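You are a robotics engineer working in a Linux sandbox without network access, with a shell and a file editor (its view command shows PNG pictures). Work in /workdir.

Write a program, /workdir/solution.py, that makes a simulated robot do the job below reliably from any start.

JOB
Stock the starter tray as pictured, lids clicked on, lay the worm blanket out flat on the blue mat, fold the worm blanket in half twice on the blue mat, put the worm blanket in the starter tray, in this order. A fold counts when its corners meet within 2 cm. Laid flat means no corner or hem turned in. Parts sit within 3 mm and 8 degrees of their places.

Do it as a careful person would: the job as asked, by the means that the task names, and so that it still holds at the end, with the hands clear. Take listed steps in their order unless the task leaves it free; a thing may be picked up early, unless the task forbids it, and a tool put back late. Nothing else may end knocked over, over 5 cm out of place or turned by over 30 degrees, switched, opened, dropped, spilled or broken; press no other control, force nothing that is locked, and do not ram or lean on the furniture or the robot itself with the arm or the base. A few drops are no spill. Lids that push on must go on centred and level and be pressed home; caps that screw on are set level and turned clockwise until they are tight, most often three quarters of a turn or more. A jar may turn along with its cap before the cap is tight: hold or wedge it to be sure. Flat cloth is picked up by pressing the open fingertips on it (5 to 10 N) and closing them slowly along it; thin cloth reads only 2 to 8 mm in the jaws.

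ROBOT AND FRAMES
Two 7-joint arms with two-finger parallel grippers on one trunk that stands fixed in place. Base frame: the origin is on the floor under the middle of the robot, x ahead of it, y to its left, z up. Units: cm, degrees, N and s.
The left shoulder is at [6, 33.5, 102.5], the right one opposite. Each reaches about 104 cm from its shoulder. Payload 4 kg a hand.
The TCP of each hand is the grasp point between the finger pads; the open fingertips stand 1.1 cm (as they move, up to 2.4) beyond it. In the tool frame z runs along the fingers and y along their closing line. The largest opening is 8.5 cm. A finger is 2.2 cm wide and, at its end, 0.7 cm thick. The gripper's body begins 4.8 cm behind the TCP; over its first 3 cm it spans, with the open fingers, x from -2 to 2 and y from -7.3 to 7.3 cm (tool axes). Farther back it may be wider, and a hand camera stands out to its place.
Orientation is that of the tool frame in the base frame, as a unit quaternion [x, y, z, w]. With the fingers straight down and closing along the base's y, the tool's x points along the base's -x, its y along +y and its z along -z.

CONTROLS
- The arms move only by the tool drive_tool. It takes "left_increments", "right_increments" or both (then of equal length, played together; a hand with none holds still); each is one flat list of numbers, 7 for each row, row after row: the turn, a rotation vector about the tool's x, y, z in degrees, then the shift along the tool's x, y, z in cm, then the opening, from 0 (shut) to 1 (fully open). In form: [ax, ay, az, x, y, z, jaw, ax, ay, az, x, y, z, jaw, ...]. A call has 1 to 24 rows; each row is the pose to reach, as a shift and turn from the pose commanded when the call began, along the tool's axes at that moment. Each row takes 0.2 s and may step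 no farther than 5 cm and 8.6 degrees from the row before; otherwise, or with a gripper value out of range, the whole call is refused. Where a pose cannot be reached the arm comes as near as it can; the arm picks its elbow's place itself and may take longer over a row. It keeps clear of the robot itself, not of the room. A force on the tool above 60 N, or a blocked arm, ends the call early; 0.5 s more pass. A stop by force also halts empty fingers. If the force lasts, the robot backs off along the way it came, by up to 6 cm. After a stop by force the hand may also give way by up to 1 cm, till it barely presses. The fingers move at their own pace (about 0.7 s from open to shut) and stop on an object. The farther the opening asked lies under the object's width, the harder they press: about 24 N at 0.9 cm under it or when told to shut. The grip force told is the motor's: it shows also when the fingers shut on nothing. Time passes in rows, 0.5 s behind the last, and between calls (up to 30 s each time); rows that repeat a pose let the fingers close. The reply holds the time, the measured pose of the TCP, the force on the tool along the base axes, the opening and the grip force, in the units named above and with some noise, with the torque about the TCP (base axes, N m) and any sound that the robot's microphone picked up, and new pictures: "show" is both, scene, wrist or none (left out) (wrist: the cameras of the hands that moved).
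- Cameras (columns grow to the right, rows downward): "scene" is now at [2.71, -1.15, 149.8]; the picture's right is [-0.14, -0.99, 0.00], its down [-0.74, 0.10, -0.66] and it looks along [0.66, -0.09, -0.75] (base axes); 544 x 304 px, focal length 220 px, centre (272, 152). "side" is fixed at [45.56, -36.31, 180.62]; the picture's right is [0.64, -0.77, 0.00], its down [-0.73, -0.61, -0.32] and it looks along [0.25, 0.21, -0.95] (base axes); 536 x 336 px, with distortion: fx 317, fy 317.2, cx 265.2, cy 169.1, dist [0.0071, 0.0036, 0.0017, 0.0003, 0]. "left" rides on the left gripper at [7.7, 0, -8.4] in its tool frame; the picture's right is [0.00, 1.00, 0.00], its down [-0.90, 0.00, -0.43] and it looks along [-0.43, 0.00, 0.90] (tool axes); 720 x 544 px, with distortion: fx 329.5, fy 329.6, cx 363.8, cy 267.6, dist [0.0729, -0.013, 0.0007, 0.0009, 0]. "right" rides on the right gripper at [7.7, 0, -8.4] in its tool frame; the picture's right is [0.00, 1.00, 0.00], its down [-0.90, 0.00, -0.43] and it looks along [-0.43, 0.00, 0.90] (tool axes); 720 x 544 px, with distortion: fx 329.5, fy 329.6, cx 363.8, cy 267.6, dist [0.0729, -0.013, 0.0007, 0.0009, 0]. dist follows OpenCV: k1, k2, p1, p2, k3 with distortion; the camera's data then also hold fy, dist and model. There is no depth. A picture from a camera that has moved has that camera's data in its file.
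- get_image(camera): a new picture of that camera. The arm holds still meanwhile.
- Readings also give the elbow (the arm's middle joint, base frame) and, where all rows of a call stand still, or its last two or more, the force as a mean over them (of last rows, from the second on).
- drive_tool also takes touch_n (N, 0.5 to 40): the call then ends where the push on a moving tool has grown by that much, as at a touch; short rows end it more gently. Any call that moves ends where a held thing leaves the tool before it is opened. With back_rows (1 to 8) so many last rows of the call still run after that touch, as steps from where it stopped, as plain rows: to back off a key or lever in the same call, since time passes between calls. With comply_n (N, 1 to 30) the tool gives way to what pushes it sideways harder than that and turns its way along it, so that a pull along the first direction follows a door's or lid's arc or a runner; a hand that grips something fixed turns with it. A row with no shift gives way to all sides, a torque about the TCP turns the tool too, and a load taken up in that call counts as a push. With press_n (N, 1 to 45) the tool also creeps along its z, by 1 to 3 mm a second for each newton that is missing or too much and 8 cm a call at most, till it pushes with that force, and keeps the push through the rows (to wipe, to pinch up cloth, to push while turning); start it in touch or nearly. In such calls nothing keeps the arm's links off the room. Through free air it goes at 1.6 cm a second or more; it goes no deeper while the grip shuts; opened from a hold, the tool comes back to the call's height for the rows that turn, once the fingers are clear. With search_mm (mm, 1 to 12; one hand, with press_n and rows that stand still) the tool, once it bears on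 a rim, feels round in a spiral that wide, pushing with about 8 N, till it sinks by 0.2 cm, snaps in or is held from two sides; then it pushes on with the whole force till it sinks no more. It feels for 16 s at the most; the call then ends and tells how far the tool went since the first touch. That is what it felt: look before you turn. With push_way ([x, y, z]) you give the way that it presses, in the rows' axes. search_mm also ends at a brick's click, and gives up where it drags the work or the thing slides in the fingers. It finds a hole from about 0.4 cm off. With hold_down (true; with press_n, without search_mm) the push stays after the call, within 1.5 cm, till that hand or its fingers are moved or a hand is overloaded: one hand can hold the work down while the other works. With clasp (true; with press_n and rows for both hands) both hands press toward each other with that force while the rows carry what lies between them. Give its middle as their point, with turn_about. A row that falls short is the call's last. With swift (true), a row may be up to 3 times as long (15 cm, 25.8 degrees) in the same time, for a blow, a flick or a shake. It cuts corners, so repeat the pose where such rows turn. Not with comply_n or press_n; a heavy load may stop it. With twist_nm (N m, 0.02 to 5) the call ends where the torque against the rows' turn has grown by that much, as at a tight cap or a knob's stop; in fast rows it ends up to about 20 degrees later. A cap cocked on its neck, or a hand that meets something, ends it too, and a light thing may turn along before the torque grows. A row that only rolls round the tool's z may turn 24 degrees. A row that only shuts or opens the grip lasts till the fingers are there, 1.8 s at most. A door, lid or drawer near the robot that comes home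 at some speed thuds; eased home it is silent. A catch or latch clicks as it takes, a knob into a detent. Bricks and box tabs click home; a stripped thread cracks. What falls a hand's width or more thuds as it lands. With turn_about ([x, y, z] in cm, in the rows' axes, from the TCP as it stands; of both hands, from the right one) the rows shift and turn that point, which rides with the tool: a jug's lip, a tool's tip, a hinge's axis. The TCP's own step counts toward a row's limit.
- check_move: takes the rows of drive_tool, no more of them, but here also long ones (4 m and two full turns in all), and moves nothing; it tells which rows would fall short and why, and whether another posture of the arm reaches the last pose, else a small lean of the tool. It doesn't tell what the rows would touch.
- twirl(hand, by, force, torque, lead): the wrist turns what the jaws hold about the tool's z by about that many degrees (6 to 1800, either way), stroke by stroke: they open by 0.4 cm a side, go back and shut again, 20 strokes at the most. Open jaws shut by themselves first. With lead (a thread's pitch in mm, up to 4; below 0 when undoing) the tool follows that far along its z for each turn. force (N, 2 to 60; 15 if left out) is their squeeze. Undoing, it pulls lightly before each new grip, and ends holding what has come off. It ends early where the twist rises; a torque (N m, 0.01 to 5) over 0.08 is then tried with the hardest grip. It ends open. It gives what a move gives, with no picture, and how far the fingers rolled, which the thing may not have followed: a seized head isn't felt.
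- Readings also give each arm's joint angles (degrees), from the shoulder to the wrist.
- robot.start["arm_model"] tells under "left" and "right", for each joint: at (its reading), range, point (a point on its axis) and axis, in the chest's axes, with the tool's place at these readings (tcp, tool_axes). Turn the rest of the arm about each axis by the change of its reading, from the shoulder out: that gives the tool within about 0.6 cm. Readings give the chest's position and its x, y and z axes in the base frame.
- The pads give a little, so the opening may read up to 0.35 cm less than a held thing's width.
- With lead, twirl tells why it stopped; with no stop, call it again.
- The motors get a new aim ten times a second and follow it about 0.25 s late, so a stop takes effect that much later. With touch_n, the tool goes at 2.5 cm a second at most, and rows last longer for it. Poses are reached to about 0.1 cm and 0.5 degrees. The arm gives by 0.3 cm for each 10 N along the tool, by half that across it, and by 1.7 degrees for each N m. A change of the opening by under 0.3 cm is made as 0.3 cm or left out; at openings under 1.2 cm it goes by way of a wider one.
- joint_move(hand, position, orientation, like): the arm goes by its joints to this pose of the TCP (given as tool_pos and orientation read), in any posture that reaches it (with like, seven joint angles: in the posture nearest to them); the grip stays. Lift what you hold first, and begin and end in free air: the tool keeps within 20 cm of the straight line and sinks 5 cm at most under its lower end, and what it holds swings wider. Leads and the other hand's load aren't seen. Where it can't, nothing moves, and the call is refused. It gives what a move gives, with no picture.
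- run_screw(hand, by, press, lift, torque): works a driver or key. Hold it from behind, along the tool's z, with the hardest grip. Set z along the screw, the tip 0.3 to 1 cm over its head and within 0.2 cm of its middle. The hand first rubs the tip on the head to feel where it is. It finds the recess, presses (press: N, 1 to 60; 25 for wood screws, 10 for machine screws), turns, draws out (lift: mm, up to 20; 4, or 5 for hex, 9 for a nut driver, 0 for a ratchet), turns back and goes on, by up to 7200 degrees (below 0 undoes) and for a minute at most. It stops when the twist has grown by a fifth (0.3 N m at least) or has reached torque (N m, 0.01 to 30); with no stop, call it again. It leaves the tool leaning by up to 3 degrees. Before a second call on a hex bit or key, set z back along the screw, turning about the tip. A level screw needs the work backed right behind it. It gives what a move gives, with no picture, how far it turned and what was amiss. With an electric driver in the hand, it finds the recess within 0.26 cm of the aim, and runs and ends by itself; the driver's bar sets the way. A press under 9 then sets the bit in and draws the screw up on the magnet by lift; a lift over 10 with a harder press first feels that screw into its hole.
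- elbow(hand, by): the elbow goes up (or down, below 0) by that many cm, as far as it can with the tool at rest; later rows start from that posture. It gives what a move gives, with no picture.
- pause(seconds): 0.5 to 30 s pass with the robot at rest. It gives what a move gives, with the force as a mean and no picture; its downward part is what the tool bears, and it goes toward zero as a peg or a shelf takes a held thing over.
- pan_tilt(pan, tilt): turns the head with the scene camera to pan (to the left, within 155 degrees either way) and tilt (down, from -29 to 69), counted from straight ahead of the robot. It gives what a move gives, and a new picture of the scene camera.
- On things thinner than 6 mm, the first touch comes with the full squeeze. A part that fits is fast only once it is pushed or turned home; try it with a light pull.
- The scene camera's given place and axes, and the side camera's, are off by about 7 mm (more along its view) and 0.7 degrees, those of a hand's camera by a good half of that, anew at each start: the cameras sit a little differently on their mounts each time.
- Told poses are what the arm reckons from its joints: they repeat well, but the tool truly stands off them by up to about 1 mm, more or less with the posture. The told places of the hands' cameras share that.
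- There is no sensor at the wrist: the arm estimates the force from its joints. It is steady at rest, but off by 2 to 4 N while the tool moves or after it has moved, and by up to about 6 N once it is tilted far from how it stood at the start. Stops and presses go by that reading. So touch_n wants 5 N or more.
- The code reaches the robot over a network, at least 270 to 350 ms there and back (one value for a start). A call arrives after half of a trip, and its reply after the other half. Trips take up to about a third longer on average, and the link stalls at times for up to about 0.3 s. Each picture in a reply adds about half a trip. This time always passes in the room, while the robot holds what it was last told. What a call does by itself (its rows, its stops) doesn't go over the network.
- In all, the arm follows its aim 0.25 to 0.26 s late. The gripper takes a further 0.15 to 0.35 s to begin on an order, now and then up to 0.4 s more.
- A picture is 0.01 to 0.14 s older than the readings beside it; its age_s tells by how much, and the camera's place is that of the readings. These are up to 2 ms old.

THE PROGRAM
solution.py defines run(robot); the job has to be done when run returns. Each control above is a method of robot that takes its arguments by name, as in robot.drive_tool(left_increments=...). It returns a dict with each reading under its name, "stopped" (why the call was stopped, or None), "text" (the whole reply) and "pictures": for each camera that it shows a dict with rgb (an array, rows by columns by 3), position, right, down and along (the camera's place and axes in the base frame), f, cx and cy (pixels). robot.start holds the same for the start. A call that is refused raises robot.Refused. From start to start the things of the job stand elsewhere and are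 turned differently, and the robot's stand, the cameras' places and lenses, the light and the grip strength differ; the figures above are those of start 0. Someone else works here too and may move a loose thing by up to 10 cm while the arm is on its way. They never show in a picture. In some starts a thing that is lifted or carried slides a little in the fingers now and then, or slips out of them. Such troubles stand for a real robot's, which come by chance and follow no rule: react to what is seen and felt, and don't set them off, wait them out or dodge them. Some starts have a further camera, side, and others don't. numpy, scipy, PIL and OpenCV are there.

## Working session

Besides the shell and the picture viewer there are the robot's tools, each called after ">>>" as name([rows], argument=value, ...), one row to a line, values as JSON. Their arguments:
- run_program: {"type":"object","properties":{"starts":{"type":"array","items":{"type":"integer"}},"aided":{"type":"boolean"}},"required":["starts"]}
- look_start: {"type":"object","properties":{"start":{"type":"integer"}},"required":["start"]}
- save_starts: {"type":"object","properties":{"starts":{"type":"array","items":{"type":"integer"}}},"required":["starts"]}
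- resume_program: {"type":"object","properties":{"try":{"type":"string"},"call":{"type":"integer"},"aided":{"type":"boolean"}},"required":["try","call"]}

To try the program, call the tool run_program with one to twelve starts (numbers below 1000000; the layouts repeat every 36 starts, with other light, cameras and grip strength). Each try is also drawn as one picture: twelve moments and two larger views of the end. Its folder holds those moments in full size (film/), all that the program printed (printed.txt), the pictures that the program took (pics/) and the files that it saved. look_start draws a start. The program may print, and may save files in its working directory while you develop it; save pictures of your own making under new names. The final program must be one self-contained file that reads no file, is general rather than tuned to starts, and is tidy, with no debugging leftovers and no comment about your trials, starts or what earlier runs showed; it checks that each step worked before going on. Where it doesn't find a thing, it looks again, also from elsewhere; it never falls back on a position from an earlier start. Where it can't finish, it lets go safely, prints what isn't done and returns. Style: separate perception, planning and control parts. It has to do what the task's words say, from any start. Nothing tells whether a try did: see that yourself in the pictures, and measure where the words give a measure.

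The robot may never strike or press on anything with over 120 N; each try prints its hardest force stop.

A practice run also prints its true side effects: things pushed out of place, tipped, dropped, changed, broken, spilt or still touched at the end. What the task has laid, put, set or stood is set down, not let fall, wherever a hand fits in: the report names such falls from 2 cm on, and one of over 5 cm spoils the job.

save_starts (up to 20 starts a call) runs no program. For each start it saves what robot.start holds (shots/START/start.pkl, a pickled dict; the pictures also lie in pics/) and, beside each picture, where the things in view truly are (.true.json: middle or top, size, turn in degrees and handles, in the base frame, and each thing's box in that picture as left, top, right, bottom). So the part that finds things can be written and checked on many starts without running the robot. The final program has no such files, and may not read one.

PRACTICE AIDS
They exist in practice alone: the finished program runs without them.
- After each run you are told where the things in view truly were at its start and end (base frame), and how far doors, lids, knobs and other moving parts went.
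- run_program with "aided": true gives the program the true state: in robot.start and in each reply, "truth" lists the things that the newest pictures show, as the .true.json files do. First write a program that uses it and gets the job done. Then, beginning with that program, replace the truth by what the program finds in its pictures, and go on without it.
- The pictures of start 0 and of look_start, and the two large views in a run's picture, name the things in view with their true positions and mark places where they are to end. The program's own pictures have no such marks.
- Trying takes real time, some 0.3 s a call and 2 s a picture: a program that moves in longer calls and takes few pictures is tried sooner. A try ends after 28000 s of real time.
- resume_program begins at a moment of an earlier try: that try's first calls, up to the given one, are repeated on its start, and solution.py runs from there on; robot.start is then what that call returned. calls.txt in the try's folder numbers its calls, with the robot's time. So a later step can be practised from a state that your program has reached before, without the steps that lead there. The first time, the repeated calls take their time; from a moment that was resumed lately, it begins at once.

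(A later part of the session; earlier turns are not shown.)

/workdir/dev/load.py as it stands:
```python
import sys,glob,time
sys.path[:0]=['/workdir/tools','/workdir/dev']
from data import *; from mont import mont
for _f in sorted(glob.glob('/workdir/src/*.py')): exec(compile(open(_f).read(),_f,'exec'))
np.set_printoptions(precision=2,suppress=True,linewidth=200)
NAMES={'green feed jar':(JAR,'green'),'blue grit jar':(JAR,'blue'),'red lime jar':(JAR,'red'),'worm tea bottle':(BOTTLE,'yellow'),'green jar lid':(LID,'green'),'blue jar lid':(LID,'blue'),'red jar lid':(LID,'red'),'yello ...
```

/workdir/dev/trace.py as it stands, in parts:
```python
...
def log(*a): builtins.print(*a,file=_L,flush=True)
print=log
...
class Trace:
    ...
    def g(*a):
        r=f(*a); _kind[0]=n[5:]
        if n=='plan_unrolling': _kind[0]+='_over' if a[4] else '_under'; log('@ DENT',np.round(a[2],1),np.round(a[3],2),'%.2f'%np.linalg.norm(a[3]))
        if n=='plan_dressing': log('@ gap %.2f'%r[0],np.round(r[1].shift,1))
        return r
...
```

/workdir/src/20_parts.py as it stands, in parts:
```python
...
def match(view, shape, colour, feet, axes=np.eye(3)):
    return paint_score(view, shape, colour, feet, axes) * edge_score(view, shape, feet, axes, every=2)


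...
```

```bash
cd /workdir; cat > tools/opens.py <<'E'
import sys,re,glob
for r in sys.argv[1].split(','):
  for d in sorted(glob.glob(f'runs/{r}_start*')):
    L=open(d+'/log.txt').read().split('\n'); o=None; cov=None; prev=''
    for l in L:
        if l.startswith('@ SEEN') and 'cover' in l: cov=re.search(r'cover (\S+)',l).group(1)
        if l.startswith('@ OPEN_UP'): o=[d[5:],l.split()[2],cov]
        if o is None: continue
        if l.startswith('@ aim'): p=l.split(); o.append(p[2]+' '+p[3]+' '+p[-1])
        if l.startswith('@ held'): o.append('/'.join(re.findall(r'w(\S+)',l)))
        if re.match(r'\d+ t',l): prev=l
        if l.startswith('trouble'):
            o.append('FAIL '+prev.split()[2][:22]+' '+' '.join(re.findall(r' (w\S+ g\S+)',prev))+' '+l[9:32])
        if l.startswith('trouble') or l.startswith('@ TAIL'):
            if 'middle' in ' '.join(o) or 'FAIL' in o[-1]: print(*o,'ok' if 'TAIL' in l else '')
            o=None
E
python tools/opens.py 030,031,035
```

```text
030_start36 t1145 0.264 r middle op5.0 8.51/0.59 FAIL show_tail:1697<take_ta w8.51 g0 w0.56 g25 the blanket's lowest po 
030_start36 t1230 0.151 l tip op4.6 0.76/8.51 FAIL show_tail:1697<take_ta w0.67 g23 w8.51 g0 the blanket's lowest po 
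030_start36 t1321 0.138 l tip op4.6 0.64/8.51 FAIL show_tail:1697<take_ta w0.45 g34 w8.51 g0 the blanket's lowest po 
030_start37 t1048 0.284 r middle op5.0 8.53/0.75 FAIL show_tail:1697<take_ta w8.53 g0 w0.41 g21 the blanket's lowest po 
030_start37 t1136 0.184 r middle op5.0 8.53/0.68 FAIL show_tail:1697<take_ta w8.53 g0 w0.31 g22 the blanket's lowest po 
030_start37 t1225 0.190 l tip op4.6 0.37/8.53 FAIL show_tail:1697<take_ta w0.37 g22 w8.53 g0 the blanket's lowest po 
030_start37 t1316 0.181 l tip op4.6 0.31/8.53 FAIL show_tail:1697<take_ta w0.31 g22 w8.53 g0 the blanket's lowest po 
030_start37 t1410 0.237 r middle op5.0 8.53/0.61 FAIL show_tail:1697<take_ta w8.53 g0 w0.44 g22 the blanket's lowest po 
030_start38 t1231 0.258 r middle op5.0 8.52/0.69 FAIL show_tail:1697<take_ta w8.52 g0 w0.48 g21 the blanket's lowest po 
030_start39 t1182 0.248 r middle op5.0 8.48/0.79 ok
030_start39 t1396 0.532 r middle op5.0 8.48/0.23 ok
030_start40 t1391 0.518 l middle op5.0 0.34/8.51 ok
030_start41 t1231 0.265 r middle op5.0 8.51/0.26 FAIL show_tail:1697<take_ta w8.51 g0 w0.26 g24 the blanket's lowest po 
030_start41 t1320 0.173 r middle op5.0 8.51/0.79 FAIL show_tail:1697<take_ta w8.51 g0 w0.59 g16 the blanket's lowest po 
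030_start41 t1410 0.159 l tip op4.6 0.36/8.48 FAIL show_tail:1697<take_ta w0.36 g24 w8.48 g0 the blanket's lowest po 
030_start41 t1502 0.158 l tip op4.6 0.59/8.51 FAIL show_tail:1697<take_ta w0.53 g16 w8.51 g0 the blanket's lowest po 
030_start42 t770 0.262 r middle op5.0 8.53/0.43 FAIL show_tail:1697<take_ta w8.53 g0 w0.43 g37 the blanket's lowest po 
030_start42 t863 0.207 l tip op4.6 0.79/8.53 FAIL show_tail:1697<take_ta w0.65 g7 w8.53 g0 the blanket's lowest po 
030_start42 t954 0.160 r middle op5.0 8.53/0.65 FAIL show_tail:1697<take_ta w8.53 g0 w0.5 g23 the blanket's lowest po 
030_start42 t1041 0.134 l tip op4.6 0.36/8.53 FAIL show_tail:1697<take_ta w0.36 g37 w8.53 g0 the blanket's lowest po 
030_start42 t1127 0.175 l tip op4.6 0.65/8.53 FAIL show_tail:1697<take_ta w0.58 g6 w8.53 g0 the blanket's lowest po 
030_start42 t1218 0.151 r middle op5.0 8.53/0.4 FAIL show_tail:1697<take_ta w8.53 g0 w0.36 g36 the blanket's lowest po 
030_start43 t1298 0.258 r middle op5.0 8.52/0.24 ok
030_start43 t1525 0.220 r middle op5.0 8.47/0.32 FAIL show_tail:1697<take_ta w8.47 g0 w0.29 g32 the blanket's lowest po 
030_start44 t873 0.265 r middle op5.0 8.52/0.65 FAIL show_tail:1697<take_ta w8.52 g0 w0.53 g28 the blanket's lowest po 
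030_start44 t963 0.206 r middle op5.0 8.52/0.53 FAIL show_tail:1697<take_ta w8.52 g0 w0.31 g28 the blanket's lowest po 
030_start45 t690 0.255 r middle op5.0 8.53/0.92 ok
030_start46 t550 0.556 r middle op5.0 8.48/0.28 ok
030_start46 t1103 0.269 r middle op5.0 8.51/0.64 FAIL show_tail:1697<take_ta w8.51 g0 w0.59 g6 the blanket's lowest po 
030_start46 t1196 0.195 l tip op4.6 0.95/8.51 FAIL show_tail:1697<take_ta w0.48 g26 w8.51 g0 the blanket's lowest po 
030_start46 t1282 0.167 r middle op5.0 8.51/0.56 FAIL show_tail:1697<take_ta w8.51 g0 w0.48 g16 the blanket's lowest po 
030_start47 t299 0.230 l tip op4.6 0.31/8.53 FAIL show_tail:1697<take_ta w0.31 g31 w8.53 g0 the blanket's lowest po 
030_start47 t848 0.442 r middle op5.0 8.53/0.37 FAIL show_tail:1697<take_ta w8.53 g0 w0.25 g30 the blanket's lowest po 
031_start48 t606 0.263 l middle f4.5 0.24/8.52 ok
031_start48 t980 0.334 r middle f4.5 8.52/0.12 FAIL show_tail:1732<take_ta w8.52 g0 w0.0 g0 stopped in row 17 (righ 
031_start48 t1023 0.186 r middle f4.5 FAIL unpinch:1638<close_on< w4.51 g0 the fingers did not cat 
031_start48 t1058 0.191 r middle f2.5 FAIL unpinch:1638<close_on< w4.56 g0 the fingers did not cat 
031_start48 t1096 0.189 r middle f6.5 FAIL unpinch:1638<close_on< w4.6 g0 the fingers did not cat 
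031_start48 t1129 0.189 r middle f4.5 8.52/0.29 ok
031_start49 t254 0.178 r middle f4.5 8.49/0.19 ok
031_start49 t632 0.248 r middle f4.5 8.53/0.19 ok
031_start49 t930 0.695 l tip f9 FAIL close_on:1610<take<ope w3.84 g0 stopped in row 1 (left  
031_start50 t525 0.500 l middle f4.5 0.23/8.46 ok
031_start50 t1102 0.671 r middle f4.5 8.5/0.16 ok
031_start51 t362 0.321 r middle f4.5 FAIL unpinch:1638<close_on< w4.6 g0 the fingers did not cat 
031_start51 t402 0.311 r middle f2.5 8.52/0.2 ok
031_start51 t733 0.551 r middle f4.5 8.52/0.16 ok
031_start53 t475 0.341 r middle f4.5 8.53/0.25 ok
031_start53 t724 0.221 r middle f4.5 8.49/0.19 ok
031_start54 t1036 0.258 l middle f4.5 0.24/8.53 ok
031_start55 t1048 0.477 l middle f4.5 0.2/8.52 ok
031_start56 t597 0.257 r middle f4.5 8.52/0.24 ok
031_start56 t678 0.550 l tip f9 FAIL close_on:1610<take<ope w2.64 g0 stopped in row 3 (left  
031_start57 t289 0.239 r middle f4.5 8.53/0.23 ok
031_start57 t796 0.263 l middle f4.5 0.21/8.53 ok
031_start58 t520 0.240 r middle f4.5 8.53/0.17 ok
031_start58 t594 0.411 r middle f4.5 8.47/0.2 ok
031_start58 t836 0.203 r middle f4.5 8.53/0.17 FAIL show_tail:1730<take_ta w0.0 g0 stopped in row 8 (right 
031_start58 t873 0.236 r middle f4.5 8.53/0.31 ok
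031_start59 t366 0.252 l middle f4.5 0.19/8.52 ok
031_start59 t728 0.496 l middle f4.5 0.19/8.52 ok
035_start84 t473 0.450 l middle f4.5 0.23/8.51 ok
035_start84 t993 0.252 r middle f4.5 8.51/0.23 ok
035_start85 t500 0.221 r middle f6.5 8.48/0.2 ok
035_start85 t958 0.366 r middle f4.5 8.51/0.16 ok
035_start86 t857 0.251 r middle f4.5 8.46/0.27 ok
035_start87 t503 0.452 l middle f2.5 0.19/8.51 ok
035_start87 t856 0.249 r middle f4.5 8.51/0.23 ok
035_start88 t717 0.254 l middle f4.5 0.2/8.48 ok
035_start89 t530 0.252 r middle f4.5 8.5/0.24 ok
035_start90 t827 0.231 l middle f6.5 0.21/8.49 FAIL show_tail:2016<take_ta w0.07 g0 stopped in row 5 (left  
035_start90 t858 0.246 l middle f4.5 0.21/8.49 FAIL show_tail:2016<take_ta w0.0 g19 stopped in row 9 (left  
035_start90 t894 0.245 l middle f4.5 0.23/8.49 FAIL show_tail:2016<take_ta w0.0 g0 stopped in row 13 (left 
035_start90 t928 0.245 r middle f4.5 FAIL unpinch:1922<close_on< w4.55 g0 the fingers did not cat 
035_start90 t963 0.252 r middle f2.5 8.51/0.28 FAIL show_tail:2016<take_ta w0.16 g24 stopped in row 16 (righ 
035_start90 t1006 0.286 r middle f4.5 FAIL unpinch:1922<close_on< w4.6 g0 the fingers did not cat 
035_start90 t1045 0.282 r middle f2.5 FAIL unpinch:1922<close_on< w4.6 g0 the fingers did not cat 
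035_start90 t1081 0.285 r middle f6.5 FAIL unpinch:1922<close_on< w4.53 g0 the fingers did not cat 
035_start91 t283 0.669 l tip f9 FAIL close_on:1894<take<ope w4.09 g0 stopped in row 1 (left  
035_start91 t514 0.510 r middle f4.5 8.53/0.23 ok
035_start92 t493 0.262 l middle f4.5 FAIL unpinch:1922<close_on< w4.59 g0 the fingers did not cat 
035_start92 t530 0.259 l middle f2.5 FAIL close_on:1894<take<ope w0.36 g0 stopped in row 7 (left  
035_start93 t432 0.249 r middle f4.5 8.51/0.26 ok
035_start93 t837 0.253 l middle f4.5 0.19/8.48 ok
035_start94 t525 0.254 r middle f4.5 8.52/0.24 ok
035_start94 t608 0.264 r middle f4.5 FAIL unpinch:1922<close_on< w4.6 g0 the fingers did not cat 
035_start94 t648 0.268 r middle f2.5 8.52/0.24 ok
035_start95 t722 0.249 l middle f2.5 FAIL unpinch:1922<close_on< w4.6 g0 the fingers did not cat 
035_start95 t764 0.249 l middle f6.5 FAIL unpinch:1922<close_on< w4.6 g0 the fingers did not cat 
035_start95 t797 0.253 l middle f4.5 0.2/8.51 ok
035_start95 t992 0.401 l tip f9 0.24/8.51 FAIL show_tail:2016<take_ta w0.24 g44 stopped in row 5 (left  
035_start95 t1030 0.406 r middle f4.5 FAIL close_on:1895<take<ope w0.0 g36 stopped in row 4 (right 
035_start95 t1062 0.407 r middle f4.5 8.51/0.2 FAIL show_tail:2016<take_ta w0.0 g2 stopped in row 6 (right 
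```

```bash
cd /workdir; f(){ sed -E 's/ \| B \[\[.*//; s/t([0-9]+)\/[0-9]+/t\1/; s/<work.*run//; s/<take_tail<take_diagonal//; s/stopped in //' | cut -c1-170; }; awk '/@ OPEN_UP t827/{f=1} f{print} /@ OPEN_UP t928/{exit}' runs/035_start90/log.txt | grep -E "show_tail|close_on|@ aim|trouble|back_off|TRUE pinched" | f; python tools/show.py 035 90 'survey<lay_flat' -8: 4 0.55
```

```text
@ aim l middle [68.5 10.3] in -20 d0 yaw -20 op3.2 f6.5
330 t844 close_on:1894<take<open_up {'press_n': 6.5} l[68.69 10.11 77.04] F[1 0 7] w0.28 g5   
331 t845 close_on:1895<take<open_up  l[68.6  10.23 77.62] F[0 1 1] w0.21 g3   
TRUE pinched [[71.9, 11.7, 76.1], [71.6, 12.6, 75.8], [72.0, 14.5, 74.3], [70.0, 13.3, 74.6]] open 0.23 top 78.1 dist [1.0, 2.5, 2.4, 2.9, 3.3, 2.1]
332 t847 show_tail:2016  l[67.41  6.53 95.24] F[1 0 1] w0.07 g0 STOP row 5 (left hand): the held thing left the tool  
trouble: row 5 (left hand): the held thing left the tool
333 t849 back_off:1969  l[67.43  6.51 95.25] F[1 0 1] w3.8 g0   
334 t851 back_off:1969  r[ 52.06 -22.06 103.82] F[ 0 -1  0] w8.49 g0   
335 t852 back_off:1973  l[67.43  6.51 95.25] F[1 0 1] w3.8 g0   
336 t854 rest:1426<back_off<work  l[ 51.93  32.03 104.06] F[1 0 2] w8.49 g0   
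337 t855 back_off:1973  r[ 52.06 -22.06 103.82] F[2 1 0] w8.49 g0   
@ aim l middle [67.9  9.2] in -21 d0 yaw -21 op3.2 f4.5
343 t876 close_on:1894<take<open_up {'press_n': 4.5} l[67.97  9.08 77.12] F[ 2 -2  4] w0.32 g3   
344 t878 close_on:1895<take<open_up  l[68.02  9.09 77.9 ] F[ 1 -2  2] w0.21 g24   
TRUE pinched [[71.0, 13.1, 75.9], [71.5, 12.7, 75.9], [72.0, 14.5, 74.3], [70.0, 13.3, 74.7]] open 0.24 top 78.0 dist [0.6, 2.5, 2.4, 1.6, 2.3, 2.0]
345 t880 show_tail:2016  l[63.82  2.14 88.85] F[ 9 -1 -9] w0.0 g19 STOP row 9 (left hand): the arm was blocked TEXT stops so far: 1 
trouble: row 9 (left hand): the arm was blocked
346 t882 back_off:1969  l[59.66  2.13 76.9 ] F[ 2 -1  3] w0.6 g2 STOP row 1 (left hand): the force on the tool passed its limit at 60 N (the readings are from after the  
trouble: row 1 (left hand): the force on the tool passed its limit at 60 N (the readings are from after the stop)
347 t884 back_off:1969  l[59.44  2.1  76.77] F[ 1 -2  4] w3.91 g0  TEXT stops so far: 2, the hardest at 60 N 
348 t885 back_off:1969  r[ 52.11 -22.06 104.11] F[-1  1  1] w8.49 g0  TEXT stops so far: 2, the hardest at 60 N 
349 t887 back_off:1973  l[59.45  2.09 89.15] F[ 1 -1 -1] w3.8 g0  TEXT stops so far: 2, the hardest at 60 N 
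350 t890 rest:1426<back_off<work  l[ 52.09  31.95 103.94] F[-1 -3  1] w8.51 g0  TEXT stops so far: 2, the hardest at 60 N 
351 t892 back_off:1973  r[ 52.09 -22.04 104.11] F[1 0 0] w8.49 g0  TEXT stops so far: 2, the hardest at 60 N 
@ aim l middle [67.3 10.7] in -20 d0 yaw -20 op3.2 f4.5
357 t912 close_on:1894<take<open_up {'press_n': 4.5} l[67.39 10.66 77.02] F[ 2 -2  3] w0.23 g7  TEXT stops so far: 2, the hardest at 60 N 
358 t914 close_on:1895<take<open_up  l[67.36 10.63 77.82] F[2 0 1] w0.23 g6  TEXT stops so far: 2, the hardest at 60 N 
TRUE pinched [[70.2, 6.0, 74.9], [70.5, 13.1, 76.4], [71.6, 14.3, 74.3], [70.2, 13.3, 74.9]] open 0.24 top 79.2 dist [7.3, 2.7, 1.8, 7.3, 8.4, 1.5]
359 t917 show_tail:2016  l[ 62.52  -8.49 118.64] F[ 2 -2  1] w0.0 g0 STOP row 13 (left hand): the held thing left the tool TEXT stops so far: 2, the hardest at 60 N 
trouble: row 13 (left hand): the held thing left the tool
360 t919 back_off:1969  l[ 62.51  -8.48 118.67] F[2 0 2] w3.8 g0  TEXT stops so far: 2, the hardest at 60 N 
361 t921 back_off:1969  r[ 52.09 -22.05 104.11] F[0 0 0] w8.49 g0  TEXT stops so far: 2, the hardest at 60 N 
362 t922 back_off:1973  l[ 62.51  -8.48 118.67] F[2 0 2] w3.8 g0  TEXT stops so far: 2, the hardest at 60 N 
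363 t925 rest:1426<back_off<work  l[ 52.06  32.03 104.  ] F[ 3 -1  1] w8.51 g0  TEXT stops so far: 2, the hardest at 60 N 
364 t926 back_off:1973  r[ 52.09 -22.05 104.11] F[0 2 0] w8.49 g0  TEXT stops so far: 2, the hardest at 60 N Traceback (most recent call last):
  File "/workdir/tools/show.py", line 19, in <module>
    cv2.imwrite('v/a.png',mont(ims,int(cols),float(scale),lab))
                          ~~~~^^^^^^^^^^^^^^^^^^^^^^^^^^^^^^^^
  File "/workdir/tools/mont.py", line 5, in mont
    h=max(i.shape[0] for i in ims); w=max(i.shape[1] for i in ims)
ValueError: max() iterable argument is empty
```

View /workdir/v/a.png

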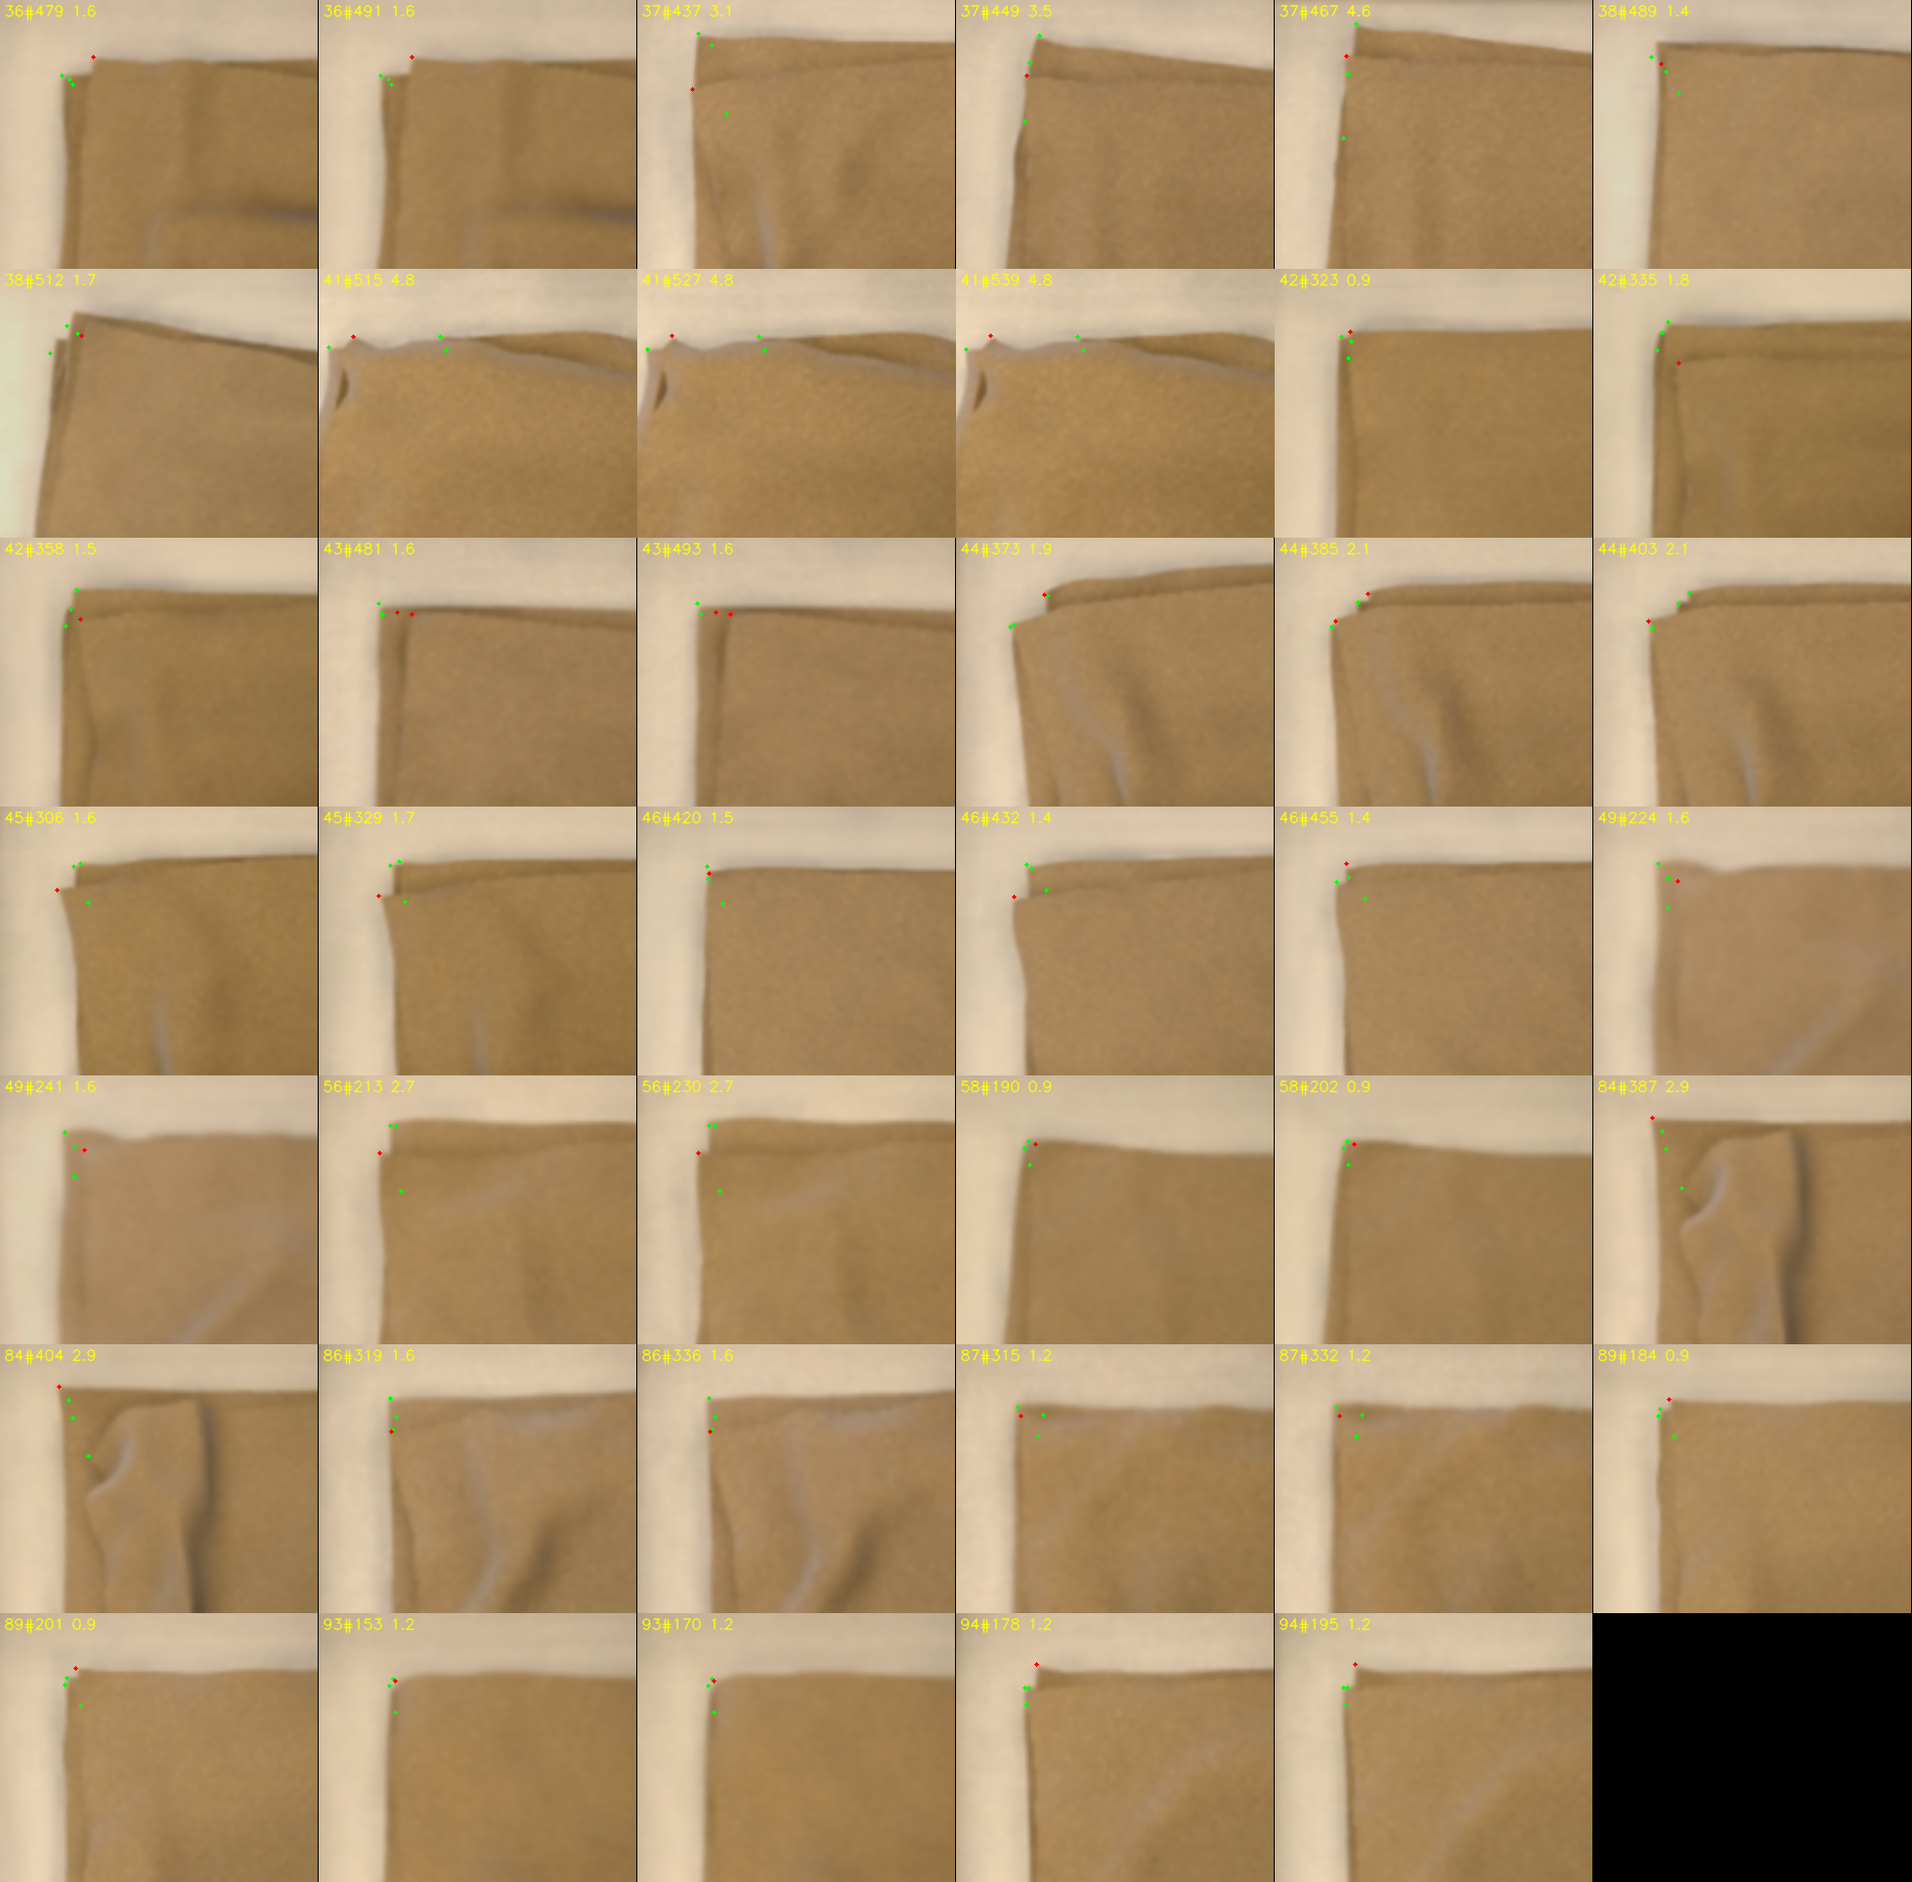

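```bash
cd /workdir; cat > tools/grips.py <<'E'
import sys,re,glob,collections
R=[]
for r in sys.argv[1].split(','):
  for d in sorted(glob.glob(f'runs/{r}_start*')):
    L=open(d+'/log.txt').read().split('\n'); cur={}; kind={}
    for l in L:
        if l.startswith('@ aim'):
            for p in l[6:].split(' | '): p=p.split(); kind[p[0]]=p[1]
        m=re.match(r'\d+ t\S+ (\S+)',l)
        if not m: continue
        who=m.group(1); H={h:(float(w),int(g)) for h,w,g in re.findall(r'([lr])\[[^]]*\] F\[[^]]*\] w(\S+) g(-?\d+)',l)}
        if who.startswith('close_on') and 'press_n' not in l:
            for h in H: cur[h]=dict(d=d[5:],kind=kind[h],step=who.split('<')[-1],w=H[h][0],g=H[h][1],seq=[],slip=False); R.append(cur[h])
            continue
        for h in list(cur):
            if h in H:
                if who.startswith(('let_go','unpinch','back_off')): del cur[h]; continue
                cur[h]['seq'].append(H[h])
                if H[h][0]<0.085 or ('left the tool' in l and {'l':'left hand','r':'right hand'}[h] in l): cur[h]['slip']=who.split(':')[0]
R=[x for x in R if x['seq'] and x['w']>0.08]
for name,f in(('g<10',lambda x:x['g']<10),('10-18',lambda x:10<=x['g']<18),('g>=18',lambda x:x['g']>=18)):
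    for wn,wf in(('w<.18',lambda x:x['w']<.18),('.18-.3',lambda x:.18<=x['w']<.3),('w>=.3',lambda x:x['w']>=.3)):
        S=[x for x in R if f(x) and wf(x)]; print(name,wn,len(S),'slips',sum(bool(x['slip']) for x in S))
for x in R:
    if x['slip']: print(x['d'],x['kind'],x['step'],x['w'],x['g'],x['slip'],x['seq'][:4])
print([ (x['w'],x['g'],x['seq'][:2]) for x in R if x['g']<10][:14])
E
python tools/grips.py 030,031,035
```

```text
g<10 w<.18 1 slips 1
g<10 .18-.3 47 slips 2
g<10 w>=.3 66 slips 2
10-18 w<.18 1 slips 1
10-18 .18-.3 20 slips 0
10-18 w>=.3 24 slips 0
g>=18 w<.18 64 slips 6
g>=18 .18-.3 409 slips 2
g>=18 w>=.3 138 slips 0
030_start40 tip spread 0.42 4 tauten [(0.0, 25)]
030_start47 tip spread 0.12 31 tauten [(0.0, 25)]
031_start48 middle open_up 0.12 6 show_tail [(0.12, 6), (0.0, 0)]
031_start49 tip take_tail 0.12 38 bring_low [(0.0, 28)]
031_start58 tip take_tail 0.14 42 tauten [(0.0, 34)]
031_start58 middle open_up 0.17 10 show_tail [(0.0, 0)]
035_start85 tip spread 0.13 28 lay [(0.13, 28), (0.13, 27), (0.13, 27), (0.13, 27)]
035_start85 tip spread 0.13 28 tauten [(0.0, 23)]
035_start90 middle open_up 0.21 3 show_tail [(0.07, 0)]
035_start90 middle open_up 0.21 24 show_tail [(0.0, 19)]
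035_start90 middle open_up 0.23 6 show_tail [(0.0, 0)]
035_start94 tip take_tail 0.44 3 tauten [(0.4, 3), (0.4, 3), (0.0, 19)]
035_start95 tip spread 0.11 44 lay [(0.11, 44), (0.11, 44), (0.0, 44)]
035_start95 middle open_up 0.2 19 show_tail [(0.0, 2)]
[(0.28, 8, [(0.28, 8), (0.28, 8)]), (0.31, 5, [(0.31, 6), (0.31, 6)]), (0.65, 3, [(0.31, 21), (0.31, 22)]), (0.31, 7, [(0.31, 7), (0.31, 6)]), (0.31, 7, [(0.31, 6), (0.27, 6)]), (0.27, 7, [(0.24, 6), (0.24, 7)]), (0.51, 2, [(0.31, 22), (0.31, 22)]), (0.75, 2, [(0.41, 21), (0.41, 21)]), (0.68, 4, [(0.31, 22), (0.31, 21)]), (0.45, 6, [(0.39, 5), (0.39, 5)]), (0.27, 3, [(0.27, 3), (0.27, 3)]), (0.36, 5, [(0.36, 4), (0.36, 5)]), (0.36, 4, [(0.27, 2), (0.27, 3)]), (0.24, 3, [(0.24, 3), (0.24, 3)])]
```

```bash
cd /workdir; cat > tools/vars.py <<'E'
import sys,re,glob,collections,ast
T=collections.defaultdict(list)
for d in sorted(glob.glob('runs/035_start*')):
    L=open(d+'/log.txt').read().split('\n'); cur=None; n=0
    for l in L:
        if l.startswith('@ VAR'):
            if cur: cur['end']='again'; cur=None
            n+=1; cur=dict(d=d[-2:],n=n,mis=[],end='?',m0=mis); T[l[6:]].append(cur)
        if l.startswith('@ DENT') and cur: cur['dent']=l.split()[-1]
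        if l.startswith('@ SEEN') and 'mis' in l:
            mis=float(re.search(r'mis \[(.*?),',l).group(1))
            if cur: cur['mis'].append(mis)
        if l.startswith(('@ FOLD_ACROSS','@ SPREAD','@ OPEN_UP')):
            if cur: cur['end']=l.split()[1]
            cur=None; n=0
for k,v in T.items():
    print(k)
    for c in v: print('  ',c['d'],c['n'],c['m0'],c['dent'],c['mis'],c['end'])
E
python tools/vars.py; python - <<'E'
import re,glob,collections
c=collections.Counter()
for f in glob.glob('/workdir/runs/03[015]*/log.txt'):
    for l in open(f):
        if re.match(r'\d+ t\S+ close_on',l) and 'press_n' not in l:
            for w in re.findall(r' w(\S+) g',l):
                if float(w)<0.2: c[float(w)]+=1
print(sorted(c.items()))
E
```

```text
A 1.0 False
   84 1 1.8 2.86 [5.1, 3.2, 1.3, 1.0, 0.7] FOLD_ACROSS
   84 2 0.9 0.78 [1.6, 0.3] FOLD_ACROSS
   85 2 4.2 4.55 [9.7, 10.3, 9.5] again
   86 2 4.2 3.68 [7.9, 3.8, 2.0, 1.2] again
   88 2 1.1 1.33 [4.3, 1.4, 0.9, 1.2] again
   88 1 0.9 0.92 [2.0, 1.1] again
   88 2 1.1 0.99 [3.9, 0.7] FOLD_ACROSS
   88 1 2.0 1.45 [4.7, 1.2, 1.1] again
   88 3 1.4 1.37 [2.6, 0.5] FOLD_ACROSS
   89 2 1.3 1.46 [3.0, 1.1] again
B 1.0 False
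   84 1 0.9 0.90 [1.2, 0.9] again
   85 3 9.5 13.31 [11.2, 10.4, 9.4] SPREAD
   86 1 4.7 4.94 [7.4, 6.8, 6.3, 4.1, 4.2] again
   86 3 1.2 1.18 [2.5, 1.5] SPREAD
   87 1 1.1 1.13 [2.0, 0.5] FOLD_ACROSS
   88 1 1.8 1.62 [3.8, 1.4, 1.1] again
   88 2 1.1 1.21 [2.5, 1.4] again
   90 2 1.0 1.28 [2.2, 0.9] again
   90 3 0.9 1.20 [2.7, 1.5] SPREAD
   91 1 1.2 1.22 [2.2, 0.3] FOLD_ACROSS
   92 1 0.9 0.98 [3.8, 1.0] again
B 2.2 False
   85 1 2.5 2.96 [4.9, 4.7, 4.2] again
   88 3 1.2 1.46 [2.9, 2.2] SPREAD
   90 1 2.4 2.33 [3.3, 1.5, 1.0] again
   90 1 1.0 1.24 [2.3, 0.8] FOLD_ACROSS
   92 2 1.0 0.83 [3.0, 1.5] again
   92 3 1.5 1.76 [6.3, 1.6] SPREAD
   93 1 1.1 1.20 [2.0, 0.5] FOLD_ACROSS
A 2.2 True
   89 1 1.2 1.29 [2.3, 1.3] again
   89 3 1.1 1.18 [2.4, 0.8] SPREAD
[(0.0, 18), (0.07, 1), (0.11, 1), (0.12, 10), (0.13, 4), (0.14, 5), (0.15, 7), (0.16, 17), (0.17, 27), (0.19, 42)]
```

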